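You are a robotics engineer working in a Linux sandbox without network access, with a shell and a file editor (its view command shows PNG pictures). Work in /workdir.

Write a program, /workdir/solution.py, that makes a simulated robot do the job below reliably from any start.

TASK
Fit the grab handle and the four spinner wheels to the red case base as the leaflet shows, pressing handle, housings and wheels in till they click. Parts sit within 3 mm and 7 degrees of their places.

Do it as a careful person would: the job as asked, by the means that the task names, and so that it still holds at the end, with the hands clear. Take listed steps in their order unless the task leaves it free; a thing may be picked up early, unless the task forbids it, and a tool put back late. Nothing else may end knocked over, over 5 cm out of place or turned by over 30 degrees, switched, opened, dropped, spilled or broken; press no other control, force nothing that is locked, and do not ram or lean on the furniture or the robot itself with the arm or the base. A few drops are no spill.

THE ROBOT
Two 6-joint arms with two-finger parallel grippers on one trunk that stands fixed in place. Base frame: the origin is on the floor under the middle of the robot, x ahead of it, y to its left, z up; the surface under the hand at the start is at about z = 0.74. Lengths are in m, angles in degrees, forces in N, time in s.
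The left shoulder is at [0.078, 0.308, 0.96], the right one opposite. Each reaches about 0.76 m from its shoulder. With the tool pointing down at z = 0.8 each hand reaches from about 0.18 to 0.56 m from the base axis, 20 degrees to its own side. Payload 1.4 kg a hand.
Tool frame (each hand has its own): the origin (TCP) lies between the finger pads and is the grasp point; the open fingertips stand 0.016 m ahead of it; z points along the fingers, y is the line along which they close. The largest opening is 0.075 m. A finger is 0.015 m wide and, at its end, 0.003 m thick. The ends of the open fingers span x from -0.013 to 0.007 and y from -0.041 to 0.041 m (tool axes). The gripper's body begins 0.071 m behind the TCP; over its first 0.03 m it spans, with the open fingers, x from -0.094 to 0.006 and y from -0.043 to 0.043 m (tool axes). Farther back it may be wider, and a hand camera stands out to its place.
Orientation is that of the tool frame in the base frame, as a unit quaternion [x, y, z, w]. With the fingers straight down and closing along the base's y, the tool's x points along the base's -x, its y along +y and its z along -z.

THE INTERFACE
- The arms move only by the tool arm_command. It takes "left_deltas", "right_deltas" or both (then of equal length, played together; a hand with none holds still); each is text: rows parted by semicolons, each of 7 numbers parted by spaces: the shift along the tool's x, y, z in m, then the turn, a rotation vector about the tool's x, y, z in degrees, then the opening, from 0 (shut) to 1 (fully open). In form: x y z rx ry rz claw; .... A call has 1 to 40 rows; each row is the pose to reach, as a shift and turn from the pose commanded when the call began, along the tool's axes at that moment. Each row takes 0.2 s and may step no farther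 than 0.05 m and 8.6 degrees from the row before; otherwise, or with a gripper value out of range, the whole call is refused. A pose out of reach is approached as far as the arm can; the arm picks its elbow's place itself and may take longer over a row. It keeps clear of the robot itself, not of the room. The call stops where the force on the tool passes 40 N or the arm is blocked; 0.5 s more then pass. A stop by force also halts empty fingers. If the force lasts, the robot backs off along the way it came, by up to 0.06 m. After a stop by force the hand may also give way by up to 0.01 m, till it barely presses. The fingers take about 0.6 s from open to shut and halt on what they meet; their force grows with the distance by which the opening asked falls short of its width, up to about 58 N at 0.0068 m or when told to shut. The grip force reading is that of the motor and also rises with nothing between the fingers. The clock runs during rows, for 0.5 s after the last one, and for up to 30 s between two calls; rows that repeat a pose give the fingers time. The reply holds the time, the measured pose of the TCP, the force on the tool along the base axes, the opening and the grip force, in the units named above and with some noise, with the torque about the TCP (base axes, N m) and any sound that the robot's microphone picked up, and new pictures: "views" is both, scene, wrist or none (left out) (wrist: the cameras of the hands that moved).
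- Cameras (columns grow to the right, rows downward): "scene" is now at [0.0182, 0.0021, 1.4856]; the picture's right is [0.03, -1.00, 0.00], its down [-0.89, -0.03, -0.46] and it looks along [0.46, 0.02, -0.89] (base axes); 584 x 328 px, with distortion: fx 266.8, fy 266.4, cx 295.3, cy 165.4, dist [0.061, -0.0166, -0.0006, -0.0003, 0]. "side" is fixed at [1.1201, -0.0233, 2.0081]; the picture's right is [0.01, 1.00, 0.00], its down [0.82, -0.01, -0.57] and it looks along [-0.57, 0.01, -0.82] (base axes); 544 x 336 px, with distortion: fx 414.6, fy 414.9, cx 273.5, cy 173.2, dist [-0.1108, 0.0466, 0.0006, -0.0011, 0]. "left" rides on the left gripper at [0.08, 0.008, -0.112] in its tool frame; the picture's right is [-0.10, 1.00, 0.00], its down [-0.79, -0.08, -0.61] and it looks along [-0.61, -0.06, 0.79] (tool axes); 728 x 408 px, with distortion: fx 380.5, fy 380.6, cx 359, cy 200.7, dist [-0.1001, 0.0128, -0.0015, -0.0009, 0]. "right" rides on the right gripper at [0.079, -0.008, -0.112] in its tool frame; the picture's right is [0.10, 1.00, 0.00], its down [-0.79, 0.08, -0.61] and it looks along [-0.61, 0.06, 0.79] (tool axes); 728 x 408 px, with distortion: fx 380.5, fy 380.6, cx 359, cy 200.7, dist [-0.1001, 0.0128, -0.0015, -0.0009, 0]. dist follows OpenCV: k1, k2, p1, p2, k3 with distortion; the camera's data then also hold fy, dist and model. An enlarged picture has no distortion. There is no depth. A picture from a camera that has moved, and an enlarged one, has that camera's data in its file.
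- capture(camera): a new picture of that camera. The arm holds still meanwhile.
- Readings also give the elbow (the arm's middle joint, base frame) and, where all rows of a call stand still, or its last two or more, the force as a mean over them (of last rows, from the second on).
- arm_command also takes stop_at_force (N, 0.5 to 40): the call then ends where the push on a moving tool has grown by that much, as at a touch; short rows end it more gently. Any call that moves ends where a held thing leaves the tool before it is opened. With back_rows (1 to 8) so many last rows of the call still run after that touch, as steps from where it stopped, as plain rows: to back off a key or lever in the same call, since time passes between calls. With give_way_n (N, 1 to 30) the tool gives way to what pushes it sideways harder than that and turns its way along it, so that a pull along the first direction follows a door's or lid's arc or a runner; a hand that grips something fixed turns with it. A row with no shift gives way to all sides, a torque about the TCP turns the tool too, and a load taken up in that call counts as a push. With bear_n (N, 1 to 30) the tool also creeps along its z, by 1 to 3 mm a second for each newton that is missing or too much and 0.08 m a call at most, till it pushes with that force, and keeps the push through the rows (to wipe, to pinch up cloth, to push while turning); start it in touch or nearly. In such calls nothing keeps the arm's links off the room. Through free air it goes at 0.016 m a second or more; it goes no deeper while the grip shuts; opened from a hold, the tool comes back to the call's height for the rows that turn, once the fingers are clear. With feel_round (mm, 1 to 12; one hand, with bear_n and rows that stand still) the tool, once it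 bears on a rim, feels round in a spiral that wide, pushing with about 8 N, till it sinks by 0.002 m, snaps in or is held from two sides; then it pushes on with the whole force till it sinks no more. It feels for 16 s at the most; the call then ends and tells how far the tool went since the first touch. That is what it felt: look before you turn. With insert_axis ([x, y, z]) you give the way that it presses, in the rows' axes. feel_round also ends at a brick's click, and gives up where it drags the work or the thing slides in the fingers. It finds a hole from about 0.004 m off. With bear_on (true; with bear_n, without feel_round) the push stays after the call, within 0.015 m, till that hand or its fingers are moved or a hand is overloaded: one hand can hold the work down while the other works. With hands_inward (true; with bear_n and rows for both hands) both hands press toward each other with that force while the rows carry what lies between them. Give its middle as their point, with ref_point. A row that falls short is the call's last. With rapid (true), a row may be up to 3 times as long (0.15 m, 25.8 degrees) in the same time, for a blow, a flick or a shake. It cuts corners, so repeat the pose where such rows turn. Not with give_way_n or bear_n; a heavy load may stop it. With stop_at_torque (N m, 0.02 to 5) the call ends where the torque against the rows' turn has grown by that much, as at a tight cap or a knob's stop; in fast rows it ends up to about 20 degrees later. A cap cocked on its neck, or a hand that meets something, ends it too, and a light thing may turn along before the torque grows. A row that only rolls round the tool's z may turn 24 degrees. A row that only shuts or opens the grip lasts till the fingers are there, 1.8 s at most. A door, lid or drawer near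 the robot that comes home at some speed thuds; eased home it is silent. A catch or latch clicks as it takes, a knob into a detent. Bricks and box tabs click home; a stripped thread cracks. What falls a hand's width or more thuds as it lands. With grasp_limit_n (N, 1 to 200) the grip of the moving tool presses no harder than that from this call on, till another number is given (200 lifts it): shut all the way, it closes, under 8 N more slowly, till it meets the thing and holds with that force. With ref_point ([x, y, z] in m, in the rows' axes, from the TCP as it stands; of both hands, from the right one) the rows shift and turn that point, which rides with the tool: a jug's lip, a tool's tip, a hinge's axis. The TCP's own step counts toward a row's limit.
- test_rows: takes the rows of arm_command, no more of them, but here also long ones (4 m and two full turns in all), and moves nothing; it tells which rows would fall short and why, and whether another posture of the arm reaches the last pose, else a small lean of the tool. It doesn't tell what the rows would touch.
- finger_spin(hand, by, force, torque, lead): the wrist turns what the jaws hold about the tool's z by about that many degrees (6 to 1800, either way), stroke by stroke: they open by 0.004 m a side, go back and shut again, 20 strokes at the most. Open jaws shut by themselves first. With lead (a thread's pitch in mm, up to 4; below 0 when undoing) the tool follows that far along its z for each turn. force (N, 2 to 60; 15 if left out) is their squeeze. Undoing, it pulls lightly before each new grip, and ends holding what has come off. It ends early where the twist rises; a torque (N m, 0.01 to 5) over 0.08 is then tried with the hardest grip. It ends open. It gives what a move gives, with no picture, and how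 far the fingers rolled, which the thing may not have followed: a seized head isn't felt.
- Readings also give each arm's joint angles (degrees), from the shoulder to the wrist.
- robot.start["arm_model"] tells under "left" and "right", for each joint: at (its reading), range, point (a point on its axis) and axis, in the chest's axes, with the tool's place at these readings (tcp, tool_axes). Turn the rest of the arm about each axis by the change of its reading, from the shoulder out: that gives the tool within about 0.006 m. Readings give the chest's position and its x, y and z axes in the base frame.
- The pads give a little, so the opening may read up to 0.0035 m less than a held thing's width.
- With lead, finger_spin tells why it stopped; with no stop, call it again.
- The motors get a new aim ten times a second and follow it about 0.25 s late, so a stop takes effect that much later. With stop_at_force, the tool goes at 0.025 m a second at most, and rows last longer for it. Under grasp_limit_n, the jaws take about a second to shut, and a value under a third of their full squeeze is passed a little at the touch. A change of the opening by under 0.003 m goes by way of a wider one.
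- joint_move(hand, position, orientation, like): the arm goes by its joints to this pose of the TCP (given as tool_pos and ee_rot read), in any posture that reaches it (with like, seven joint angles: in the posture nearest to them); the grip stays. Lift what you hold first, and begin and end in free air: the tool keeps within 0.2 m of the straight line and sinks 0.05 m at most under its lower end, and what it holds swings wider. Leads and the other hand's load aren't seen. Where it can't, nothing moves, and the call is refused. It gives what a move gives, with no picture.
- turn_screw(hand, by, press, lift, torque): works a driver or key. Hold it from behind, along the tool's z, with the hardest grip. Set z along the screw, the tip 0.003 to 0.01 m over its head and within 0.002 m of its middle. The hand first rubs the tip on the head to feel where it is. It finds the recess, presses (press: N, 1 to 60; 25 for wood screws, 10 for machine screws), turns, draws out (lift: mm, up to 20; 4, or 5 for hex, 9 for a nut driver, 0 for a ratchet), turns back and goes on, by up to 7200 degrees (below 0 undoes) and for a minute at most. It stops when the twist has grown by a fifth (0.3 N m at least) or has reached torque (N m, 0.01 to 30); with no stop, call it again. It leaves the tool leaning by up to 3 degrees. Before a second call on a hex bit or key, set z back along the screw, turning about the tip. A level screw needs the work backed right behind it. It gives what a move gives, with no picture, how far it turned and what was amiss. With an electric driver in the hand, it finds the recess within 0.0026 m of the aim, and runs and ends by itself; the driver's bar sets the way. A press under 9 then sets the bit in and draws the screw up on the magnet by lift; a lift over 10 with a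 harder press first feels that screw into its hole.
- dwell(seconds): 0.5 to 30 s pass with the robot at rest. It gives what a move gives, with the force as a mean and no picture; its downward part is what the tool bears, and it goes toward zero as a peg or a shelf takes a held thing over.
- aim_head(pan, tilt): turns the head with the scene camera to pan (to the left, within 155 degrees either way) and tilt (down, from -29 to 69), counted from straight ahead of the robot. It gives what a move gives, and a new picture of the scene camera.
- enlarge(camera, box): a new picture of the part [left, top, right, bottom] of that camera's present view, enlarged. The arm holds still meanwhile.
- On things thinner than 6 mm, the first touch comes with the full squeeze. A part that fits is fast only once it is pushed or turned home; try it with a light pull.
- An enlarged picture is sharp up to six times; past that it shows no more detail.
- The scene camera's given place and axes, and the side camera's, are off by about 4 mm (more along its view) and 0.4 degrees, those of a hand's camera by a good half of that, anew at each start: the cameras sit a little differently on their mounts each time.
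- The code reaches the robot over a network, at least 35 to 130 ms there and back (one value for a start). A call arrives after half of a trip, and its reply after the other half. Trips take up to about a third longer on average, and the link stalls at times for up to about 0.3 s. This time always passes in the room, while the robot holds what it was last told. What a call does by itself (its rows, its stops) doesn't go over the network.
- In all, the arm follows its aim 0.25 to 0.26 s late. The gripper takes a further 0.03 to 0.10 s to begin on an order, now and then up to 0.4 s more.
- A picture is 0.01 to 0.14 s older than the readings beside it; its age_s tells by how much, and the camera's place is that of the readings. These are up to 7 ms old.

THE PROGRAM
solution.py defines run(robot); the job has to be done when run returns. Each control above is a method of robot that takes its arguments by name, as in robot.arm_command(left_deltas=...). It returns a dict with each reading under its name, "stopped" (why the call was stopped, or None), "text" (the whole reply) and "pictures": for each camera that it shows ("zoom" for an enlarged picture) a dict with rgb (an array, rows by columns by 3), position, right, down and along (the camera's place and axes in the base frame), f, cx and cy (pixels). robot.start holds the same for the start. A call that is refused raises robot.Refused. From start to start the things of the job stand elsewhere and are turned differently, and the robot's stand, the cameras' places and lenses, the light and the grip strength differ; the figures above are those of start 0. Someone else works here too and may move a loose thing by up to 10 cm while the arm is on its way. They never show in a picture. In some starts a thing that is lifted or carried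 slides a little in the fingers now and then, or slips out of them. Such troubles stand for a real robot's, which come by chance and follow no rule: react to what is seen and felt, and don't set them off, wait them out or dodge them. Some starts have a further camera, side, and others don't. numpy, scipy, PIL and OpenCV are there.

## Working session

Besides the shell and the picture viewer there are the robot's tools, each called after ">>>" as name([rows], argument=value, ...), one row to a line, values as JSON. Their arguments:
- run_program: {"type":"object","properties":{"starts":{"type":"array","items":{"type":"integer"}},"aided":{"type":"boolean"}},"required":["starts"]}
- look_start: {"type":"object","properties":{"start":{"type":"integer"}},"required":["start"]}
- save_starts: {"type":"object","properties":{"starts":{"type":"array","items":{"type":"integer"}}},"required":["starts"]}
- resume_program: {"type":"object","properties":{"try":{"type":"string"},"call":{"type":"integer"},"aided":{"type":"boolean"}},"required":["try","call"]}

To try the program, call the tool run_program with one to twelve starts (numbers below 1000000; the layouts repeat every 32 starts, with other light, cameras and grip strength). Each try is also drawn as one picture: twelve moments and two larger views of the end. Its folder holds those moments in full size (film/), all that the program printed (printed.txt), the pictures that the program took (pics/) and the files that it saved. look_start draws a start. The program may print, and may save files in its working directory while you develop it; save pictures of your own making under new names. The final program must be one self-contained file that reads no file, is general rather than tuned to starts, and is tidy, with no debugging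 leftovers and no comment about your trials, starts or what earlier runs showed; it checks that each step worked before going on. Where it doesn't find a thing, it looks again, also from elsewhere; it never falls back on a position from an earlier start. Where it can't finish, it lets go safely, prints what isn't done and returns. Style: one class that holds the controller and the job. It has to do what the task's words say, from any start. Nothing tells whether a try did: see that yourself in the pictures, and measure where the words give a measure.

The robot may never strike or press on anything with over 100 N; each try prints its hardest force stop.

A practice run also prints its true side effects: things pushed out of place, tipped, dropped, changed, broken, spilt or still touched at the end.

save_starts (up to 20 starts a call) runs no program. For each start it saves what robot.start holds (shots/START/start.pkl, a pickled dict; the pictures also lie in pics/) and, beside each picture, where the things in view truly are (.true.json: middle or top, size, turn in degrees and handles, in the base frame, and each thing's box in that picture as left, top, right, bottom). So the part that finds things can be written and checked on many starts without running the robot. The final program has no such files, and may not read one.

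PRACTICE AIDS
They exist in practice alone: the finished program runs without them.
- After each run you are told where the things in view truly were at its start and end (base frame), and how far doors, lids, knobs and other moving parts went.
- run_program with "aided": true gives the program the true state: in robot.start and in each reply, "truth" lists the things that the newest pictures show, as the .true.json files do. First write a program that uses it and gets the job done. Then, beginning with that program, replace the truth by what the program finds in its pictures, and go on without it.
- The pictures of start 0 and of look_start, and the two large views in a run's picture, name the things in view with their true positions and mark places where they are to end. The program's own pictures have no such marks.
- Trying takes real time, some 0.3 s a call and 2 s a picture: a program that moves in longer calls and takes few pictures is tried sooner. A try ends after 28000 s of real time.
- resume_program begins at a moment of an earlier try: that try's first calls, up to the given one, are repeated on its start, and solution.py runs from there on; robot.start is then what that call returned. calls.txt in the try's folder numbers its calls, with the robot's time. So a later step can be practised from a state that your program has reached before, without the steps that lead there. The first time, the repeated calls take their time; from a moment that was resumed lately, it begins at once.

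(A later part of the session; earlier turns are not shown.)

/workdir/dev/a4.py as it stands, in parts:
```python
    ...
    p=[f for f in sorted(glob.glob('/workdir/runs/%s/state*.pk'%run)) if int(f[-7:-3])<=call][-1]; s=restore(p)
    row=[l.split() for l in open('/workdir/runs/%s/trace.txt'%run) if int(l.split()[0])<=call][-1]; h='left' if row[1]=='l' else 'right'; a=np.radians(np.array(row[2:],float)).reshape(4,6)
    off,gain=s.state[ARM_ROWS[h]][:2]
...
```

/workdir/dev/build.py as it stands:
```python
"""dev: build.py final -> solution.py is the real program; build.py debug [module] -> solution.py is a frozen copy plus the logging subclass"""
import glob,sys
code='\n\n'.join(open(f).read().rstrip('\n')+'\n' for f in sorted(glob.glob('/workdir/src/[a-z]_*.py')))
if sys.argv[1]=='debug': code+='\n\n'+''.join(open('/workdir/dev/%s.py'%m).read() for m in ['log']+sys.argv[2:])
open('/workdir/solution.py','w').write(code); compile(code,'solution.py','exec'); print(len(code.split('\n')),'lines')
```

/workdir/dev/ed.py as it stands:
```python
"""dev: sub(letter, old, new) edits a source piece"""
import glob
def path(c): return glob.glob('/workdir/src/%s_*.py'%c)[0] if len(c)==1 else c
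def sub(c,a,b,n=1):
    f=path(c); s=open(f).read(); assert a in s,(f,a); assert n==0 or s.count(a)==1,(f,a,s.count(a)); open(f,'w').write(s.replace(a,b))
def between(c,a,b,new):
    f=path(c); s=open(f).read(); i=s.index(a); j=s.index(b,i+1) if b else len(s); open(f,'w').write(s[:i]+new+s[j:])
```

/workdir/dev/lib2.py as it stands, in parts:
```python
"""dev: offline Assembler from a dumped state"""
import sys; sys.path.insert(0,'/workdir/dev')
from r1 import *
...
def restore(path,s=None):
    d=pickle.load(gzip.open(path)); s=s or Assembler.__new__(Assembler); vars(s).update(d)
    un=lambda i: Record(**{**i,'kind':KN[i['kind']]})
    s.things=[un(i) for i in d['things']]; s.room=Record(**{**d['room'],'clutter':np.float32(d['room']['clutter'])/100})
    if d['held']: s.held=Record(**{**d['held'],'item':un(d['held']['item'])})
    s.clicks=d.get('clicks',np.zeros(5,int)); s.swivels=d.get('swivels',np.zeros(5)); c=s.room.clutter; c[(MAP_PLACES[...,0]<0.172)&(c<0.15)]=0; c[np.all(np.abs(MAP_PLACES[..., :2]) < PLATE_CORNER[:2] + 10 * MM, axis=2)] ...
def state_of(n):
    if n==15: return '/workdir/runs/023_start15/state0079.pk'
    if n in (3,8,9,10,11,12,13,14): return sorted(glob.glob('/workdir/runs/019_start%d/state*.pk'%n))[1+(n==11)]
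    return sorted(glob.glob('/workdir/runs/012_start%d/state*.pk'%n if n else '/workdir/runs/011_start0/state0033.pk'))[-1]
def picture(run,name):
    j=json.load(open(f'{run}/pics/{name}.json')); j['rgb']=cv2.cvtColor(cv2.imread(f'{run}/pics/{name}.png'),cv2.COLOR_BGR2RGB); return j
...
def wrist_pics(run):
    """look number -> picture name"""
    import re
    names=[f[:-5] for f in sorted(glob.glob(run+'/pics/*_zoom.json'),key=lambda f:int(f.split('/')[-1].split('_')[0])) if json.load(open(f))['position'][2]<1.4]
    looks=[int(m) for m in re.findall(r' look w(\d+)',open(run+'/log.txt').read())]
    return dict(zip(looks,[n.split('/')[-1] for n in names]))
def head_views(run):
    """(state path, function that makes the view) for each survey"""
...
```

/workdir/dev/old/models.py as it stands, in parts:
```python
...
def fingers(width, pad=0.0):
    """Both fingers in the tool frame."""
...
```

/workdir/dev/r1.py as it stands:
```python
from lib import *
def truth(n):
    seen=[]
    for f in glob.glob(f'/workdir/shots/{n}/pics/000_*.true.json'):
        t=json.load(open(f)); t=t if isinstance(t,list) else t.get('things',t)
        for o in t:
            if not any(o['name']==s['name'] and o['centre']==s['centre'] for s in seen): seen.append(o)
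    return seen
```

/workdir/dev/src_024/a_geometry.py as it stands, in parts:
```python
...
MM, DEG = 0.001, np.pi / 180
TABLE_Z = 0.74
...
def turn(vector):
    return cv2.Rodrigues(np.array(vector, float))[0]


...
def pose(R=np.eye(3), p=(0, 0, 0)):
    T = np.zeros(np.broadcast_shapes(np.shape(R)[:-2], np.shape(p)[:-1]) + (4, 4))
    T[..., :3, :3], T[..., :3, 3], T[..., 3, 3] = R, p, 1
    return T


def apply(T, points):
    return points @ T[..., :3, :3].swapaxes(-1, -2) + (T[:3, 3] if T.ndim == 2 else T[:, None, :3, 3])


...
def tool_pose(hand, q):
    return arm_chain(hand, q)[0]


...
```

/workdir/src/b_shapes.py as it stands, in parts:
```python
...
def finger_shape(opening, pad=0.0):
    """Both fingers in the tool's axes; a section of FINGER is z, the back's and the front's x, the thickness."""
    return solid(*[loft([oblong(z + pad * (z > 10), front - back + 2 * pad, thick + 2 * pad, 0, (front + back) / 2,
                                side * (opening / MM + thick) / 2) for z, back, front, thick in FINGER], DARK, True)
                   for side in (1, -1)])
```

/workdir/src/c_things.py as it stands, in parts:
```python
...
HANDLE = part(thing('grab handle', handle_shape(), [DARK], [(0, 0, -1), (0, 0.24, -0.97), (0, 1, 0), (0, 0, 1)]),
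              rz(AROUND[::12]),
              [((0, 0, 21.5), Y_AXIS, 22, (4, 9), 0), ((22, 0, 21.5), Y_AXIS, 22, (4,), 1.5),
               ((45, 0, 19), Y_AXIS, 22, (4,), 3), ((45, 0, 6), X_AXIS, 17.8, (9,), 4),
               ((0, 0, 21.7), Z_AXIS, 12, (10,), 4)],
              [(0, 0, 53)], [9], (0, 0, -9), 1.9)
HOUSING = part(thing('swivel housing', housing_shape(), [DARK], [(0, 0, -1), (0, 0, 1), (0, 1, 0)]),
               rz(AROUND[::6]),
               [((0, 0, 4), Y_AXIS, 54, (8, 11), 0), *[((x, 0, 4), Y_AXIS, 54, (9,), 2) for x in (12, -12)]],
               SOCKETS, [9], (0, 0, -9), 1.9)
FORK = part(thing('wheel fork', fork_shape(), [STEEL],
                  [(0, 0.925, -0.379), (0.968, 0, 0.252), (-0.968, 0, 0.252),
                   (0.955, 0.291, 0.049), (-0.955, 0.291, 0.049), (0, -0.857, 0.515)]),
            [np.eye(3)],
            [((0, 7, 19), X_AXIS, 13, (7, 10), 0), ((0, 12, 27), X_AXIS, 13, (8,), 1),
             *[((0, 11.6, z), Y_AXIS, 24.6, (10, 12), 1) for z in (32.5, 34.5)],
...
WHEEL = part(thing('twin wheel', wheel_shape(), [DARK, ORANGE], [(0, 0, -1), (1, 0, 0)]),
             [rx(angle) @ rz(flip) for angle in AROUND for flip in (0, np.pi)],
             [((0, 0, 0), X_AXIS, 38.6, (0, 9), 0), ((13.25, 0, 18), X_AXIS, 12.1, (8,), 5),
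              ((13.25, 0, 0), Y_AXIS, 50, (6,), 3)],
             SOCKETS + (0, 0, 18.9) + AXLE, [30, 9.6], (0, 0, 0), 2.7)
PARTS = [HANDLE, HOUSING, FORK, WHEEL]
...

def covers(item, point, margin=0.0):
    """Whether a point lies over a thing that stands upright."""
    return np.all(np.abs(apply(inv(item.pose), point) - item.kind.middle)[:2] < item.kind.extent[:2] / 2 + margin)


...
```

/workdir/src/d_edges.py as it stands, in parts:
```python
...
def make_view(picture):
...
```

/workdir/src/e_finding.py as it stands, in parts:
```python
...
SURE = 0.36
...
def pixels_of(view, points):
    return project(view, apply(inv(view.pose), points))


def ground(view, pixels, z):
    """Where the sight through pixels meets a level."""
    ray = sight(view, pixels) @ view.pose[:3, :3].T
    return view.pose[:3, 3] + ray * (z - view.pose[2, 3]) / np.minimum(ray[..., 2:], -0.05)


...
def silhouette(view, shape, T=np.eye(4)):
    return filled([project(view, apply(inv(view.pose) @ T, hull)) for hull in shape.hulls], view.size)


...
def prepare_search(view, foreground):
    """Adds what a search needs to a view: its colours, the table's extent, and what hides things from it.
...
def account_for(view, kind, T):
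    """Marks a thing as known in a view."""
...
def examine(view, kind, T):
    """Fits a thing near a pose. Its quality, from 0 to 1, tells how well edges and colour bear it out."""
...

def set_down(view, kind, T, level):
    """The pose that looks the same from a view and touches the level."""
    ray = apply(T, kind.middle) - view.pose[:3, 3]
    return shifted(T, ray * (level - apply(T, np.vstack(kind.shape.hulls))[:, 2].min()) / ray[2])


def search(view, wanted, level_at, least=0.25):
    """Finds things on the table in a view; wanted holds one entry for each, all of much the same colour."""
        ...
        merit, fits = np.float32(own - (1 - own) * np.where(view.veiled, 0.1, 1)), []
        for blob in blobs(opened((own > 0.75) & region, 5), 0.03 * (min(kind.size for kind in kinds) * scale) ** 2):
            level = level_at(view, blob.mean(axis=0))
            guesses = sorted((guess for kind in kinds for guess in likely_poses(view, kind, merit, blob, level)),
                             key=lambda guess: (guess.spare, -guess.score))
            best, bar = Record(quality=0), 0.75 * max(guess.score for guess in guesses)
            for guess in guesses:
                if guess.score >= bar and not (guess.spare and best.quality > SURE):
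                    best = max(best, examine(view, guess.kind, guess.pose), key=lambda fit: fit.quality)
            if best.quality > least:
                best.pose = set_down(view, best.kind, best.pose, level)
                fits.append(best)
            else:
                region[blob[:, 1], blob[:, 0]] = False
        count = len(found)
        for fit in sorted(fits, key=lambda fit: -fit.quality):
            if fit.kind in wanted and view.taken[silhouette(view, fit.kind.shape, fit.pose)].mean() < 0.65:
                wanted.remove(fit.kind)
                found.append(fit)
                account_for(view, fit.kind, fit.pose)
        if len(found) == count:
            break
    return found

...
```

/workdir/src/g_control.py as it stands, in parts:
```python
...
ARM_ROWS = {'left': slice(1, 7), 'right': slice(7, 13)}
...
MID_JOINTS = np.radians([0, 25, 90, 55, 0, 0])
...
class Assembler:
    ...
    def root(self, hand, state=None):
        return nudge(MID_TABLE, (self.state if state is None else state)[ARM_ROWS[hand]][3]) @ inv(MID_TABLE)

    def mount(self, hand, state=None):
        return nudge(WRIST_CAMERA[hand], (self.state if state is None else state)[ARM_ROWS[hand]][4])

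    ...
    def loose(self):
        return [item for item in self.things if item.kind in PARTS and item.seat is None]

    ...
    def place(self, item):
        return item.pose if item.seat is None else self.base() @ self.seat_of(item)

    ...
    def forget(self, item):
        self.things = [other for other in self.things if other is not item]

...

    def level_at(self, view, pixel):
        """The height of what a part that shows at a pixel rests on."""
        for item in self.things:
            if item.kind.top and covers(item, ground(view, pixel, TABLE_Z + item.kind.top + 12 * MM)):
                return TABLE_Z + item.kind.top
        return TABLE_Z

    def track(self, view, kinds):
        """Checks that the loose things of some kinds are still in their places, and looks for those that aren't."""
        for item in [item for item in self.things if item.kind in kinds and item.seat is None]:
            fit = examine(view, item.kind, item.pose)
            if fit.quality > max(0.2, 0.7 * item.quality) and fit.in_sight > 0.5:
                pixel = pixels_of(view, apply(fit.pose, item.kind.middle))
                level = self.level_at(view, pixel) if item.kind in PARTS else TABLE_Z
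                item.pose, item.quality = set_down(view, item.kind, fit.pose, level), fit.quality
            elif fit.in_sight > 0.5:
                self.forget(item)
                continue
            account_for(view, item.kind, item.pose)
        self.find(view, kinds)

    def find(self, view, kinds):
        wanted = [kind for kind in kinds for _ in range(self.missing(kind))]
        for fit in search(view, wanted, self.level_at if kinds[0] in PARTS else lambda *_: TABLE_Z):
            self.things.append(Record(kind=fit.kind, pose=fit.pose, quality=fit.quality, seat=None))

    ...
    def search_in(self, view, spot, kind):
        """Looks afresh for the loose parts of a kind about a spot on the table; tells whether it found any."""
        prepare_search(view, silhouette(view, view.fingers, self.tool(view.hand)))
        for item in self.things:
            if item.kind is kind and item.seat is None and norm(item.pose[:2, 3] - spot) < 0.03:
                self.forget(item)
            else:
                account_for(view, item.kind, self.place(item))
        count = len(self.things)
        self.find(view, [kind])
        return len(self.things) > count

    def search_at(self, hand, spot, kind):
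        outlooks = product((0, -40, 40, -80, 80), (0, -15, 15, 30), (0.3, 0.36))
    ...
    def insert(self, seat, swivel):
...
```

View /tmp/m.png

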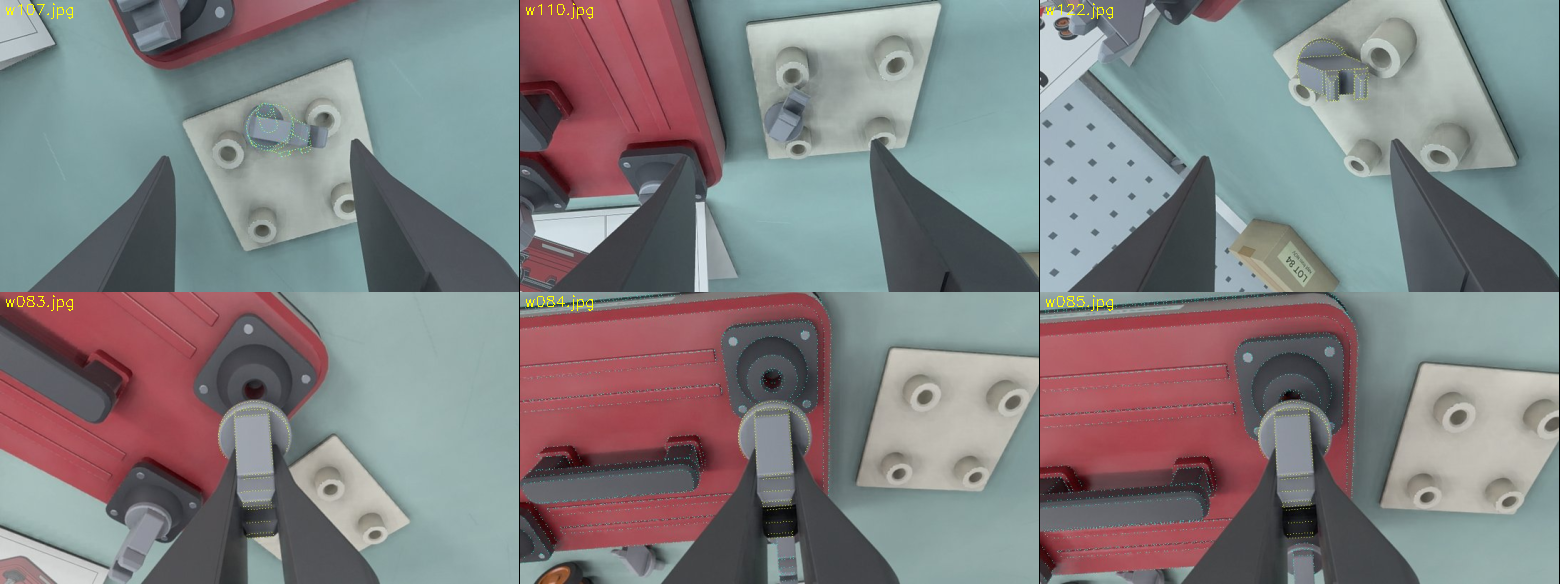

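```bash
cd /workdir && cp -r src dev/src_026 && cat > /tmp/e1.py <<'E'
import sys; sys.path.insert(0,'/workdir/dev')
from ed import *
between('g','    def level_at(self','    def track(','''    def level_under(self, point):
        """The height of what a part at a point rests on."""
        return TABLE_Z + max((item.kind.top for item in self.things if covers(item, point)), default=0)

    def level_at(self, view, pixel):
        """The height of what a part that shows at a pixel rests on: the table, if it can be there."""
        level = self.level_under(ground(view, pixel, TABLE_Z + 17 * MM))
        return self.level_under(ground(view, pixel, level + 12 * MM))

''')
sub('g',"""                pixel = pixels_of(view, apply(fit.pose, item.kind.middle))
                level = self.level_at(view, pixel) if item.kind in PARTS else TABLE_Z
""","""                level = self.level_under(apply(item.pose, item.kind.middle)) if item.kind in PARTS else TABLE_Z
""")
sub('g',"""        self.find(view, [kind])
        return len""","""        self.find(view, [kind])
        for item in self.things[count:]:
            item.quality = 0.0
        return len""")
sub('c','''def covers(item, point, margin=0.0):''','''def covers(item, point):''')
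sub('c',''' < item.kind.extent[:2] / 2 + margin)''',''' < item.kind.extent[:2] / 2)''')
sub('e','''def set_down(view''','''def tumbled(view, fit, tries=90):
    """Seeks a better fit for a part that may lean on something, by tipping it this way and that."""
    chance, middle = np.random.default_rng(0), pose(p=fit.kind.middle)
    for _ in range(tries):
        if fit.quality < 1.2 * SURE:
            T = fit.pose @ middle @ pose(turn(chance.normal(size=3) * 25 * DEG)) @ inv(middle)
            fit = max(fit, examine(view, fit.kind, T), key=quality_of)
    return fit


def set_down(view''')
sub('e',"key=lambda fit: fit.quality)\n            if best.quality > least:","key=quality_of)\n            if 0.7 * least < best.quality < SURE and best.kind in PARTS:\n                best = tumbled(view, best)\n            if best.quality > least:")
sub('e',"sorted(fits, key=lambda fit: -fit.quality)","sorted(fits, key=quality_of, reverse=True)")
sub('e','''def tumbled(''','''def quality_of(fit):
    return fit.quality


def tumbled(''')
E
python3 /tmp/e1.py; grep -n "covers(" src/*.py; cat > dev/t1.py <<'E'
from lib2 import *
import time
run='/workdir/runs/026_start22'
W=wrist_pics(run); log=open(run+'/log.txt').read(); import re
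def show(s): return [(np.round(apply(i.pose,FORK.middle),3).tolist(),round(np.arccos(i.pose[2,2])/DEG),round(float(i.quality),2)) for i in s.loose() if i.kind is FORK]
for n in (107,109,110,112,113,115,116,118,120,122):
    call=int(re.search(r' look w%03d call (\d+)'%n,log)[1])
    s=restore([f for f in sorted(glob.glob(run+'/state*.pk')) if int(f[-7:-3])<=call][-1])
    row=[l.split() for l in open(run+'/trace.txt') if int(l.split()[0])<=call][-1]; h='left'; a=np.radians(np.array(row[2:],float)).reshape(4,6)
    off,gain=s.state[ARM_ROWS[h]][:2]; T=s.root(h)@tool_pose(h,a[3]+off+gain*(a[3]-MID_JOINTS))
    v=make_view(picture(run,W[n])); v.hand=h; v.pose=T@s.mount(h); v.fingers=finger_shape(0.075,1.0); v.screens=[apply(inv(s.mount(h)),v.fingers.faces)]
    prepare_search(v,silhouette(v,v.fingers,T))
    for i in list(s.things):
        if i.kind is FORK and i.seat is None: s.forget(i)
        else: account_for(v,i.kind,s.place(i))
    t=time.time(); s.find(v,[FORK]); print(n,show(s),'%.1fs'%(time.time()-t))
for p,make in head_views(run)[1::6]:
    s=restore(p); v=make()
    for i in list(s.things):
        if i.kind is FORK and i.seat is None and norm(i.pose[:2,3]-(0.45,0.31))<0.04: s.forget(i)
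        else: account_for(v,i.kind,s.place(i))
    t=time.time(); s.find(v,[FORK]); print(p[-12:],show(s)[-1:],'%.1fs'%(time.time()-t))
E
python3 dev/t1.py
```

```text
src/c_things.py:114:def covers(item, point):
src/g_control.py:383:        return TABLE_Z + max((item.kind.top for item in self.things if covers(item, point)), default=0)
107 [([0.443, 0.313, 0.769], 38, 0.52)] 1.3s
109 [] 7.0s
110 [([0.446, 0.312, 0.772], 133, 0.36)] 2.8s
112 [([0.451, 0.31, 0.768], 127, 0.3)] 3.8s
113 [([0.443, 0.313, 0.769], 37, 0.49)] 0.7s
115 [] 0.0s
116 [([0.45, 0.312, 0.769], 133, 0.37)] 2.6s
118 [([0.442, 0.312, 0.769], 37, 0.45)] 0.9s
120 [([0.442, 0.312, 0.768], 38, 0.47)] 1.0s
122 [([0.446, 0.31, 0.77], 129, 0.29)] 3.6s
state0033.pk [([0.445, 0.312, 0.769], 38, 0.42)] 2.8s
state0247.pk [([0.445, 0.312, 0.769], 37, 0.42)] 2.8s
state0434.pk [([0.445, 0.312, 0.768], 38, 0.43)] 2.7s
state0524.pk [([0.445, 0.312, 0.769], 38, 0.44)] 2.4s
```

```bash
cd /workdir && python3 - <<'E'
import sys; sys.path.insert(0,'/workdir/dev')
from ed import *
between('e','def tumbled(','def set_down(','''def tumbled(view, fit):
    """Seeks a better fit for a part that may lean on something, by tipping it this way and that.

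    With so many tries, only a sure fit counts.
    """
    chance, middle, best = np.random.default_rng(0), pose(p=fit.kind.middle), fit
    for angle in np.tile([25, 25, 70], 50) * DEG:
        if best.quality < 1.2 * SURE:
            T = best.pose @ middle @ pose(turn(angle * chance.normal(size=3))) @ inv(middle)
            best = max(best, examine(view, fit.kind, T), key=quality_of)
    return best if best.quality > SURE else fit


''')
E
python3 dev/t1.py; cat > dev/t2.py <<'E'
from lib2 import *
import time
for run in sys.argv[1:]:
  for p,make in head_views(run)[1::9]:
    s=restore(p); v=make(); t=time.time()
    if s.held: continue
    for i in s.things: account_for(v,i.kind,s.place(i))
    f=search(v,[HANDLE,HOUSING,WHEEL],s.level_at)+search(v,[FORK],s.level_at)
    print(run[-11:],p[-7:-3],[(x.kind.name,x.pose[:3,3].round(2).tolist(),round(float(x.quality),2)) for x in f],'%.1fs'%(time.time()-t),end=' | ')
  print()
E
python3 dev/t2.py runs/026_start1? > /tmp/a.txt & python3 dev/t2.py runs/026_start2? > /tmp/b.txt; wait; cat /tmp/a.txt /tmp/b.txt
```

```text
107 [([0.443, 0.313, 0.769], 38, 0.52)] 1.4s
109 [] 11.1s
110 [([0.46, 0.309, 0.764], 127, 0.3)] 4.2s
112 [] 4.6s
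113 [([0.443, 0.313, 0.769], 37, 0.49)] 0.6s
115 [] 0.0s
116 [([0.438, 0.313, 0.777], 128, 0.43)] 2.2s
118 [([0.442, 0.312, 0.769], 37, 0.45)] 0.7s
120 [([0.442, 0.312, 0.768], 38, 0.47)] 0.7s
122 [([0.457, 0.314, 0.763], 116, 0.26)] 4.7s
state0033.pk [([0.445, 0.312, 0.769], 37, 0.43)] 4.0s
state0247.pk [([0.445, 0.312, 0.769], 38, 0.43)] 3.3s
state0434.pk [([0.445, 0.312, 0.768], 38, 0.43)] 4.1s
state0524.pk [([0.445, 0.312, 0.769], 38, 0.43)] 4.0s
026_start16 0033 [] 2.6s | 026_start16 0303 [] 2.9s | 026_start16 0575 [] 1.8s | 
026_start17 0033 [] 3.3s | 026_start17 0341 [] 2.7s | 026_start17 0667 [] 2.7s | 
026_start18 0033 [] 3.3s | 026_start18 0356 [] 1.6s | 026_start18 0638 [] 3.3s | 
026_start19 0033 [] 2.4s | 026_start19 0335 [] 1.0s | 026_start19 0666 [] 1.3s | 
026_start20 0033 [] 0.8s | 026_start20 0269 [] 2.4s | 026_start20 0534 [] 0.1s | 
026_start21 0033 [] 2.0s | 026_start21 0347 [] 2.1s | 026_start21 0571 [] 0.7s | 
026_start22 0033 [] 1.6s | 026_start22 0345 [] 2.6s | 026_start22 0524 [] 2.3s | 
026_start23 0033 [] 2.2s | 026_start23 0301 [] 1.1s | 026_start23 0502 [] 0.8s | 
```

```bash
cd /workdir && python3 dev/build.py debug
```

```text
2172 lines
```

>>> run_program(starts=[54,55,43,47,53,33,34,37])

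```text
start 54: the program ran to its end; ended at 827 s after 652 calls; force stops 0; side effects: none; picture: runs/027_start54/film.png
truly, at the start (base frame, m): red case base middle [0.356, 0.164, 0.767], turned -1.0 degrees; wheel fork middle [0.451, 0.55, 0.754], turned -107.0 degrees; wheel fork middle [0.654, 0.372, 0.754], turned -42.0 degrees; wheel fork middle [0.466, 0.479, 0.753], turned 144.0 degrees; wheel fork middle [0.446, 0.315, 0.769], turned 61.0 degrees; swivel housing middle [0.226, 0.374, 0.754], turned -82.0 degrees; twin wheel middle [0.284, -0.112, 0.765], turned -19.0 degrees; swivel housing middle [0.214, 0.475, 0.754], turned 150.0 degrees; twin wheel middle [0.275, 0.013, 0.765], turned 92.0 degrees; swivel housing middle [0.323, 0.358, 0.754], turned -42.0 degrees; twin wheel middle [0.268, -0.325, 0.765], turned 35.0 degrees; swivel housing middle [0.327, 0.496, 0.754], turned 70.0 degrees; twin wheel middle [0.384, -0.187, 0.773], turned -77.0 degrees; grab handle middle [0.45, -0.015, 0.758], turned -169.0 degrees; fork stand middle [0.45, 0.355, 0.752], turned -90.0 degrees; wheel stand middle [0.425, -0.2, 0.745], turned -90.0 degrees
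truly, at the end (base frame, m): red case base middle [0.355, 0.162, 0.766], turned -1.0 degrees; wheel fork middle [0.466, 0.108, 0.823], turned 0.0 degrees; wheel fork middle [0.244, 0.224, 0.823], turned 0.0 degrees; wheel fork middle [0.467, 0.222, 0.823], turned 1.0 degrees; wheel fork middle [0.243, 0.11, 0.823], turned -1.0 degrees; swivel housing middle [0.468, 0.218, 0.798], turned 179.0 degrees; twin wheel middle [0.244, 0.232, 0.844], turned 0.0 degrees; swivel housing middle [0.467, 0.104, 0.798], turned -90.0 degrees; twin wheel middle [0.467, 0.23, 0.844], turned -180.0 degrees; swivel housing middle [0.244, 0.219, 0.798], turned -90.0 degrees; twin wheel middle [0.243, 0.118, 0.844], turned 179.0 degrees; swivel housing middle [0.243, 0.106, 0.798], turned -1.0 degrees; twin wheel middle [0.467, 0.116, 0.844], turned 0.0 degrees; grab handle middle [0.355, 0.162, 0.803], turned 179.0 degrees; fork stand middle [0.45, 0.355, 0.752], turned -90.0 degrees; wheel stand middle [0.425, -0.2, 0.745], turned -90.0 degrees
Setback: the wheel fork isn't where it was
Setback: the twin wheel isn't where it was
All parts are fitted.

start 55: the program ran to its end; ended at 793 s after 641 calls; force stops 0; side effects: none; picture: runs/027_start55/film.png
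truly, at the start (base frame, m): red case base middle [0.405, -0.07, 0.767], turned -90.0 degrees; wheel fork middle [0.554, 0.035, 0.754], turned -168.0 degrees; wheel fork middle [0.528, -0.075, 0.754], turned 38.0 degrees; wheel fork middle [0.479, 0.336, 0.754], turned -42.0 degrees; wheel fork middle [0.61, 0.194, 0.754], turned 68.0 degrees; swivel housing middle [0.266, 0.233, 0.754], turned -112.0 degrees; twin wheel middle [0.356, -0.277, 0.765], turned 24.0 degrees; swivel housing middle [0.355, 0.415, 0.754], turned -75.0 degrees; twin wheel middle [0.553, -0.468, 0.765], turned 95.0 degrees; swivel housing middle [0.339, 0.137, 0.754], turned -113.0 degrees; twin wheel middle [0.512, -0.275, 0.771], turned -14.0 degrees; swivel housing middle [0.372, 0.23, 0.754], turned -110.0 degrees; twin wheel middle [0.277, -0.339, 0.765], turned -151.0 degrees; grab handle middle [0.349, -0.468, 0.758], turned 122.0 degrees; wheel stand middle [0.485, -0.324, 0.745], turned -92.0 degrees; fork stand middle [0.5, 0.205, 0.752], turned -90.0 degrees
truly, at the end (base frame, m): red case base middle [0.405, -0.07, 0.766], turned -90.0 degrees; wheel fork middle [0.353, 0.042, 0.823], turned -90.0 degrees; wheel fork middle [0.352, -0.182, 0.823], turned -91.0 degrees; wheel fork middle [0.465, -0.182, 0.823], turned -90.0 degrees; wheel fork middle [0.467, 0.042, 0.823], turned -90.0 degrees; swivel housing middle [0.462, 0.042, 0.798], turned 90.0 degrees; twin wheel middle [0.474, -0.182, 0.844], turned 90.0 degrees; swivel housing middle [0.347, -0.182, 0.798], turned -180.0 degrees; twin wheel middle [0.475, 0.042, 0.844], turned 90.0 degrees; swivel housing middle [0.461, -0.182, 0.798], turned 180.0 degrees; twin wheel middle [0.36, -0.182, 0.844], turned 89.0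 degrees; swivel housing middle [0.348, 0.042, 0.798], turned 90.0 degrees; twin wheel middle [0.361, 0.042, 0.844], turned -91.0 degrees; grab handle middle [0.405, -0.07, 0.803], turned -90.0 degrees; wheel stand middle [0.485, -0.324, 0.745], turned -92.0 degrees; fork stand middle [0.5, 0.205, 0.752], turned -90.0 degrees
All parts are fitted.

start 43: the program ran to its end; ended at 1164 s after 832 calls; force stops 0; side effects: none; picture: runs/027_start43/film.png
truly, at the start (base frame, m): red case base middle [0.355, 0.13, 0.767], turned -90.0 degrees; wheel fork middle [0.53, 0.283, 0.754], turned -68.0 degrees; wheel fork middle [0.518, 0.164, 0.754], turned -160.0 degrees; wheel fork middle [0.344, 0.533, 0.753], turned 113.0 degrees; wheel fork middle [0.22, 0.232, 0.754], turned -146.0 degrees; swivel housing middle [0.206, 0.082, 0.754], turned 137.0 degrees; twin wheel middle [0.22, -0.107, 0.765], turned 161.0 degrees; swivel housing middle [0.231, 0.463, 0.754], turned 12.0 degrees; twin wheel middle [0.638, -0.077, 0.765], turned -163.0 degrees; swivel housing middle [0.326, 0.394, 0.754], turned -90.0 degrees; twin wheel middle [0.381, -0.154, 0.771], turned -90.0 degrees; swivel housing middle [0.209, 0.347, 0.754], turned -167.0 degrees; twin wheel middle [0.496, -0.039, 0.765], turned -44.0 degrees; grab handle middle [0.289, -0.105, 0.758], turned -92.0 degrees; wheel stand middle [0.425, -0.15, 0.745], turned -90.0 degrees; fork stand middle [0.45, 0.405, 0.752], turned -90.0 degrees
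truly, at the end (base frame, m): red case base middle [0.355, 0.131, 0.766], turned -90.0 degrees; wheel fork middle [0.417, 0.242, 0.823], turned -90.0 degrees; wheel fork middle [0.303, 0.243, 0.823], turned -90.0 degrees; wheel fork middle [0.302, 0.018, 0.823], turned -91.0 degrees; wheel fork middle [0.417, 0.018, 0.823], turned -91.0 degrees; swivel housing middle [0.298, 0.019, 0.798], turned -180.0 degrees; twin wheel middle [0.311, 0.243, 0.844], turned -90.0 degrees; swivel housing middle [0.412, 0.018, 0.798], turned 180.0 degrees; twin wheel middle [0.311, 0.018, 0.844], turned -90.0 degrees; swivel housing middle [0.413, 0.242, 0.798], turned 90.0 degrees; twin wheel middle [0.426, 0.242, 0.844], turned -90.0 degrees; swivel housing middle [0.299, 0.243, 0.798], turned -90.0 degrees; twin wheel middle [0.425, 0.018, 0.844], turned -91.0 degrees; grab handle middle [0.355, 0.131, 0.803], turned -90.0 degrees; fork stand middle [0.45, 0.405, 0.752], turned -90.0 degrees; wheel stand middle [0.425, -0.15, 0.745], turned -90.0 degrees
Setback: can't make out the twin wheel in the hand
Setback: the twin wheel isn't where it was
Setback: the right arm stopped: stopped in row 20 (right hand): the arm was blocked; the commanded pose is now the measured one
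Setback: the base isn't where it was
Setback: the right arm stopped: stopped in row 1 (right hand): the arm was blocked; the commanded pose is now the measured one
All parts are fitted.

start 47: the program ran to its end; ended at 897 s after 714 calls; force stops 1, the hardest at 40 N; side effects: none; picture: runs/027_start47/film.png
truly, at the start (base frame, m): red case base middle [0.359, 0.013, 0.767], turned 8.0 degrees; wheel fork middle [0.581, 0.457, 0.754], turned -22.0 degrees; wheel fork middle [0.406, 0.47, 0.754], turned -85.0 degrees; wheel fork middle [0.188, 0.487, 0.754], turned 21.0 degrees; wheel fork middle [0.347, 0.363, 0.754], turned -105.0 degrees; swivel housing middle [0.21, 0.215, 0.754], turned 89.0 degrees; twin wheel middle [0.236, -0.184, 0.765], turned 173.0 degrees; swivel housing middle [0.26, 0.289, 0.754], turned 170.0 degrees; twin wheel middle [0.225, -0.332, 0.765], turned -135.0 degrees; swivel housing middle [0.351, 0.183, 0.754], turned -8.0 degrees; twin wheel middle [0.296, -0.12, 0.765], turned 21.0 degrees; swivel housing middle [0.627, 0.351, 0.754], turned -53.0 degrees; twin wheel middle [0.605, -0.211, 0.765], turned -107.0 degrees; grab handle middle [0.46, -0.378, 0.758], turned -138.0 degrees; fork stand middle [0.45, 0.305, 0.752], turned -90.0 degrees; wheel stand middle [0.413, -0.216, 0.745], turned -80.0 degrees
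truly, at the end (base frame, m): red case base middle [0.354, 0.02, 0.766], turned 8.0 degrees; wheel fork middle [0.234, 0.064, 0.823], turned 9.0 degrees; wheel fork middle [0.455, 0.097, 0.823], turned 9.0 degrees; wheel fork middle [0.25, -0.048, 0.823], turned 9.0 degrees; wheel fork middle [0.473, -0.016, 0.823], turned 9.0 degrees; swivel housing middle [0.235, 0.06, 0.798], turned 98.0 degrees; twin wheel middle [0.471, -0.007, 0.844], turned -171.0 degrees; swivel housing middle [0.456, 0.093, 0.798], turned 99.0 degrees; twin wheel middle [0.233, 0.073, 0.844], turned 9.0 degrees; swivel housing middle [0.473, -0.02, 0.798], turned -81.0 degrees; twin wheel middle [0.454, 0.106, 0.844], turned 8.0 degrees; swivel housing middle [0.252, -0.053, 0.798], turned -82.0 degrees; twin wheel middle [0.249, -0.04, 0.844], turned 9.0 degrees; grab handle middle [0.354, 0.02, 0.803], turned -172.0 degrees; fork stand middle [0.45, 0.305, 0.752], turned -90.0 degrees; wheel stand middle [0.413, -0.216, 0.745], turned -80.0 degrees
Setback: the right arm stopped: stopped in row 1 (right hand): the force on the tool passed its limit at 40 N (the readings are from after the stop); the commanded pose is now the measured one
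All parts are fitted.

start 53: the program ran to its end; ended at 885 s after 677 calls; force stops 0; side effects: none; picture: runs/027_start53/film.png
truly, at the start (base frame, m): red case base middle [0.405, 0.08, 0.767], turned -90.0 degrees; wheel fork middle [0.478, 0.373, 0.771], turned 127.0 degrees; wheel fork middle [0.541, 0.038, 0.754], turned 117.0 degrees; wheel fork middle [0.528, 0.444, 0.754], turned -177.0 degrees; wheel fork middle [0.536, 0.203, 0.754], turned 41.0 degrees; swivel housing middle [0.271, 0.333, 0.754], turned -147.0 degrees; twin wheel middle [0.302, -0.225, 0.765], turned 82.0 degrees; swivel housing middle [0.316, 0.505, 0.754], turned -88.0 degrees; twin wheel middle [0.228, -0.224, 0.765], turned 0.0 degrees; swivel housing middle [0.249, 0.221, 0.754], turned 37.0 degrees; twin wheel middle [0.571, -0.049, 0.765], turned -171.0 degrees; swivel housing middle [0.727, 0.306, 0.754], turned 72.0 degrees; twin wheel middle [0.32, -0.126, 0.765], turned -119.0 degrees; grab handle middle [0.37, -0.364, 0.758], turned 166.0 degrees; fork stand middle [0.424, 0.331, 0.752], turned -98.0 degrees; wheel stand middle [0.475, -0.2, 0.745], turned -90.0 degrees
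truly, at the end (base frame, m): red case base middle [0.402, 0.082, 0.766], turned -91.0 degrees; wheel fork middle [0.465, 0.193, 0.823], turned -91.0 degrees; wheel fork middle [0.348, -0.029, 0.823], turned -91.0 degrees; wheel fork middle [0.462, -0.031, 0.823], turned -91.0 degrees; wheel fork middle [0.351, 0.195, 0.823], turned -91.0 degrees; swivel housing middle [0.344, -0.029, 0.798], turned -91.0 degrees; twin wheel middle [0.356, -0.029, 0.844], turned 89.0 degrees; swivel housing middle [0.458, -0.03, 0.798], turned 179.0 degrees; twin wheel middle [0.471, -0.031, 0.844], turned 89.0 degrees; swivel housing middle [0.461, 0.194, 0.798], turned 89.0 degrees; twin wheel middle [0.474, 0.193, 0.844], turned -91.0 degrees; swivel housing middle [0.347, 0.195, 0.798], turned -1.0 degrees; twin wheel middle [0.36, 0.195, 0.844], turned 89.0 degrees; grab handle middle [0.402, 0.082, 0.803], turned -91.0 degrees; fork stand middle [0.424, 0.331, 0.752], turned -98.0 degrees; wheel stand middle [0.475, -0.2, 0.745], turned -90.0 degrees
Setback: can't get at the wheel fork
Setback: no room to grip the wheel fork
Setback: the wheel fork slid in the fingers
Setback: can't get at the twin wheel
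Setback: can't get at the twin wheel
All parts are fitted.

start 33: the program ran to its end; ended at 905 s after 735 calls; force stops 0; side effects: none; picture: runs/027_start33/film.png
truly, at the start (base frame, m): red case base middle [0.455, 0.08, 0.767], turned -90.0 degrees; wheel fork middle [0.394, 0.429, 0.754], turned 84.0 degrees; wheel fork middle [0.537, 0.423, 0.756], turned -174.0 degrees; wheel fork middle [0.663, 0.348, 0.754], turned -3.0 degrees; wheel fork middle [0.387, 0.4, 0.754], turned -115.0 degrees; swivel housing middle [0.306, 0.197, 0.754], turned 78.0 degrees; twin wheel middle [0.498, -0.098, 0.765], turned -64.0 degrees; swivel housing middle [0.309, 0.298, 0.754], turned -86.0 degrees; twin wheel middle [0.353, -0.3, 0.765], turned -107.0 degrees; swivel housing middle [0.304, 0.11, 0.754], turned 156.0 degrees; twin wheel middle [0.364, -0.211, 0.765], turned 53.0 degrees; swivel housing middle [0.429, 0.312, 0.754], turned -29.0 degrees; twin wheel middle [0.646, -0.297, 0.765], turned -64.0 degrees; grab handle middle [0.284, -0.264, 0.758], turned -100.0 degrees; wheel stand middle [0.506, -0.195, 0.745], turned -87.0 degrees; fork stand middle [0.55, 0.355, 0.752], turned -90.0 degrees
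truly, at the end (base frame, m): red case base middle [0.453, 0.079, 0.766], turned -90.0 degrees; wheel fork middle [0.514, 0.191, 0.823], turned -90.0 degrees; wheel fork middle [0.4, 0.19, 0.823], turned -90.0 degrees; wheel fork middle [0.515, -0.034, 0.823], turned -90.0 degrees; wheel fork middle [0.401, -0.033, 0.823], turned -90.0 degrees; swivel housing middle [0.51, -0.033, 0.798], turned 90.0 degrees; twin wheel middle [0.523, 0.191, 0.844], turned -90.0 degrees; swivel housing middle [0.51, 0.191, 0.798], turned -90.0 degrees; twin wheel middle [0.409, 0.19, 0.844], turned -90.0 degrees; swivel housing middle [0.396, -0.033, 0.798], turned 90.0 degrees; twin wheel middle [0.523, -0.034, 0.844], turned 90.0 degrees; swivel housing middle [0.396, 0.191, 0.798], turned 0.0 degrees; twin wheel middle [0.409, -0.033, 0.844], turned -90.0 degrees; grab handle middle [0.453, 0.079, 0.803], turned -90.0 degrees; fork stand middle [0.549, 0.355, 0.752], turned -89.0 degrees
Setback: can't get at the wheel fork
Setback: can't get at the twin wheel
All parts are fitted.

start 34: the program ran to its end; ended at 1060 s after 773 calls; force stops 0; side effects: none; picture: runs/027_start34/film.png
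truly, at the start (base frame, m): red case base middle [0.437, -0.068, 0.767], turned -92.0 degrees; wheel fork middle [0.504, 0.281, 0.754], turned 56.0 degrees; wheel fork middle [0.639, 0.206, 0.754], turned -178.0 degrees; wheel fork middle [0.558, 0.363, 0.754], turned -39.0 degrees; wheel fork middle [0.37, 0.17, 0.754], turned -34.0 degrees; swivel housing middle [0.384, 0.241, 0.754], turned 148.0 degrees; twin wheel middle [0.593, -0.413, 0.765], turned -19.0 degrees; swivel housing middle [0.269, 0.19, 0.754], turned -61.0 degrees; twin wheel middle [0.273, -0.486, 0.765], turned 130.0 degrees; swivel housing middle [0.447, 0.378, 0.754], turned -43.0 degrees; twin wheel middle [0.26, -0.308, 0.765], turned 90.0 degrees; swivel housing middle [0.282, 0.03, 0.754], turned 3.0 degrees; twin wheel middle [0.384, -0.266, 0.768], turned 140.0 degrees; grab handle middle [0.437, -0.521, 0.758], turned 52.0 degrees; wheel stand middle [0.475, -0.35, 0.745], turned -90.0 degrees; fork stand middle [0.5, 0.205, 0.752], turned -90.0 degrees
truly, at the end (base frame, m): red case base middle [0.437, -0.068, 0.766], turned -92.0 degrees; wheel fork middle [0.381, -0.179, 0.823], turned -92.0 degrees; wheel fork middle [0.388, 0.045, 0.823], turned -92.0 degrees; wheel fork middle [0.496, -0.182, 0.823], turned -92.0 degrees; wheel fork middle [0.502, 0.042, 0.823], turned -92.0 degrees; swivel housing middle [0.383, 0.045, 0.798], turned -1.0 degrees; twin wheel middle [0.396, 0.045, 0.844], turned 88.0 degrees; swivel housing middle [0.497, 0.042, 0.798], turned -2.0 degrees; twin wheel middle [0.504, -0.182, 0.844], turned 88.0 degrees; swivel housing middle [0.377, -0.178, 0.798], turned -92.0 degrees; twin wheel middle [0.39, -0.179, 0.844], turned 88.0 degrees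; swivel housing middle [0.491, -0.182, 0.798], turned -2.0 degrees; twin wheel middle [0.511, 0.041, 0.844], turned 88.0 degrees; grab handle middle [0.437, -0.068, 0.803], turned -92.0 degrees; wheel stand middle [0.475, -0.35, 0.745], turned -90.0 degrees; fork stand middle [0.5, 0.205, 0.752], turned -90.0 degrees
Setback: the right arm stopped: stopped in row 10 (right hand): the held thing left the tool; the commanded pose is now the measured one
Setback: the right arm stopped: stopped in row 1 (right hand): the held thing left the tool; the commanded pose is now the measured one
All parts are fitted.

start 37: the program ran to its end; ended at 917 s after 720 calls; force stops 0; side effects: none; picture: runs/027_start37/film.png
truly, at the start (base frame, m): red case base middle [0.355, -0.07, 0.767], turned -90.0 degrees; wheel fork middle [0.55, 0.142, 0.754], turned 156.0 degrees; wheel fork middle [0.568, 0.269, 0.754], turned 89.0 degrees; wheel fork middle [0.203, 0.207, 0.754], turned 15.0 degrees; wheel fork middle [0.24, 0.112, 0.754], turned -110.0 degrees; swivel housing middle [0.493, 0.339, 0.754], turned 107.0 degrees; twin wheel middle [0.425, -0.481, 0.765], turned 141.0 degrees; swivel housing middle [0.244, 0.284, 0.754], turned -152.0 degrees; twin wheel middle [0.518, -0.201, 0.765], turned 85.0 degrees; swivel housing middle [0.296, 0.134, 0.754], turned -97.0 degrees; twin wheel middle [0.609, -0.384, 0.765], turned 126.0 degrees; swivel housing middle [0.358, 0.377, 0.754], turned 132.0 degrees; twin wheel middle [0.585, -0.458, 0.765], turned -8.0 degrees; grab handle middle [0.267, -0.321, 0.758], turned -94.0 degrees; wheel stand middle [0.425, -0.35, 0.745], turned -90.0 degrees; fork stand middle [0.45, 0.205, 0.752], turned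 -90.0 degrees
truly, at the end (base frame, m): red case base middle [0.355, -0.07, 0.766], turned -90.0 degrees; wheel fork middle [0.302, -0.182, 0.823], turned -90.0 degrees; wheel fork middle [0.416, 0.043, 0.823], turned -89.0 degrees; wheel fork middle [0.302, 0.042, 0.823], turned -91.0 degrees; wheel fork middle [0.416, -0.182, 0.823], turned -89.0 degrees; swivel housing middle [0.412, -0.182, 0.798], turned 0.0 degrees; twin wheel middle [0.425, -0.182, 0.844], turned 90.0 degrees; swivel housing middle [0.297, 0.042, 0.798], turned -180.0 degrees; twin wheel middle [0.311, -0.182, 0.844], turned 90.0 degrees; swivel housing middle [0.411, 0.042, 0.798], turned 0.0 degrees; twin wheel middle [0.424, 0.043, 0.844], turned 91.0 degrees; swivel housing middle [0.298, -0.182, 0.798], turned 0.0 degrees; twin wheel middle [0.311, 0.042, 0.844], turned 90.0 degrees; grab handle middle [0.355, -0.07, 0.803], turned 90.0 degrees; wheel stand middle [0.425, -0.35, 0.745], turned -90.0 degrees; fork stand middle [0.45, 0.205, 0.752], turned -90.0 degrees
Setback: the swivel housing isn't where it was
All parts are fitted.
```

```bash
cd /workdir && python3 dev/brief.py 027 43 47 53 34 | sed 's/ | /|/g' | cut -c1-1700; grep -n "STOPPED" runs/027_start4[37]/log.txt | cut -c1-220
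```

```text
027_start34|har r0 w22 >15 ok|hol r1 w54 >15 ok|hor r2 w54 >0 ok|hol r2 w54 >0 ok|hol r5 w54 >45 ok|fol r1 w13 >46 ok|fol (0.64,0.22) r11 w29 >tab26|fol r3 w13 >44 ok|fol r7 w13 >tab22|for r4 w13 >30 {HEARD thud call 367} !!367 the right arm stopped: stopped in row 10 (right hand): the held thing|fol (0.49,0.29) r16 w10 >tab21|for r8 w24 >62 ok|fol (0.26,-0.27) r30 w10 >tab43|fol (0.37,0.28) r18 w10 >tab37|for r7 w13 >hou30|for r3 w24 {HEARD pop call 545} !!547 the right arm stopped: stopped in row 1 (right hand): the held thing l {AUDIT lost [] gained ['wheel fork'] [7. 0. 0. 0. 0.]}|for r3 w13 >15 ok|whr r2 w38 >45 ok|whr r2 w38 >1 ok|whr r2 w38 >11 ok|whr r3 w50 >15 ok END clock 1059 real 1663 cpu 256 

027_start43|Rwhr (0.23,-0.10) r14 w50 >tab16 !!46 can't make out the twin wheel in the hand >tab16|Rhol sk77 (0.21,0.08) r11|hal r0 w22 >15 ok|hol r2 w54 >1 ok|hol r2 w54 >0 ok|hol r3 w54 >30 ok|hor (0.21,-0.02) r12 w54 >15 ok|fol (0.22,0.24) r11 w13 >57 ok|fol r7 w13 >tab22|fol r1 w13 >45 ok|fol r8 w13 >tab23|fol r5 w13 >hou45|fol r0 w13 >0 ok|fol (0.35,0.52) r20 w10 >tab15|for (0.28,-0.08) r13 w24 >hou62|fol sk99 r0 w13 ok|whr r0 w38 >13 ok|whl r1 w38 >15 ok|whr r4 !!668 the twin wheel isn't where it was|whr r6 w50 >44 !!692 the right arm stopped: stopped in row 20 (right hand): the arm was blo >44 ok|whr (0.47,-0.30) r11 w50 >47 !!741 the base isn't where it was >47 !!764 the right arm stopped: stopped in row 1 (right hand): the arm was bloc >tab49|whl r2 w38 >1 ok END clock 1164 real 1944 cpu 398 

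027_start47|har r0 w22 >14 ok|hol r3 w54 >15 ok|hol r4 w54 >30 ok|hol r5 w54 >45 ok|hol (0.21,0.21) r9 w54 >15 ok|fol r6 w13 >hou41|for r1 w13 >30 ok|fol r8 w13 >hou59|fol r1 w24 >14 ok|fol (0.58,0.43) r10 w13 >tab22|fol r5 w13 >hou45|fol r0 w13 >0 ok|fol (0.20,0.47) r8 w13 >hou60|for r1 w24 !!473 the right arm stopped: stopped in row 1 (right hand): the force on the|for r3 w13 >hou1|fol r0 w13 >14 ok|whr r1 w38 >45 ok|whl r4 w38 >13 ok|whr r3 w38 >1 ok|whr r0 w38 >14 ok END clock 897 real 1493 cpu 212 

027_start53|har r1 w22 >30 ok|hol r2 w54 >0 ok|hol r3 w54 >15 ok|hol r4 w54 >30 ok|hol (0.72,0.32) r15 w54 >45 ok|fol r2 w24 >16 ok|fol r1 w13 >46 ok|fol r5 w13 !!289 can't get at the wheel fork|fol (0.54,0.20) r11 !!303 no room to grip the wheel fork|fol (0.54,0.20) r14 w29 >tab31|fol r2 w13 >30 ok|for (0.55,0.05) r15 w13 >hou59 !!385 the wheel fork slid in the fingers >hou45|fol sk99 r0 w13 ok|whl r6 w38 !!445 can't get at the twin wheel|whr r5 w38 >28 ok|whl r3 w38 >14|whl sk99 r0 w38 ok|whr r0 w38 >13 ok|whl r0 w38 !!627 can't get at the twin wheel|whl r4 w50 >1 ok END clock 885 real 1399 cpu 224 

runs/027_start43/log.txt:33:   STOPPED stopped in row 1 (right hand): the held thing left the tool; the commanded pose is now the measured one call 47
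runs/027_start43/log.txt:662:   STOPPED stopped in row 20 (right hand): the arm was blocked; the commanded pose is now the measured one call 692
runs/027_start43/log.txt:664:   STOPPED stopped in row 1 (right hand): the arm was blocked; the commanded pose is now the measured one call 693
runs/027_start43/log.txt:742:   STOPPED stopped in row 1 (right hand): the arm was blocked; the commanded pose is now the measured one call 764
runs/027_start43/log.txt:744:   STOPPED stopped in row 1 (right hand): the arm was blocked; the commanded pose is now the measured one call 765
runs/027_start47/log.txt:501:   STOPPED stopped in row 1 (right hand): the force on the tool passed its limit at 40 N (the readings are from after the stop); the commanded pose is now the measured one call 473
```

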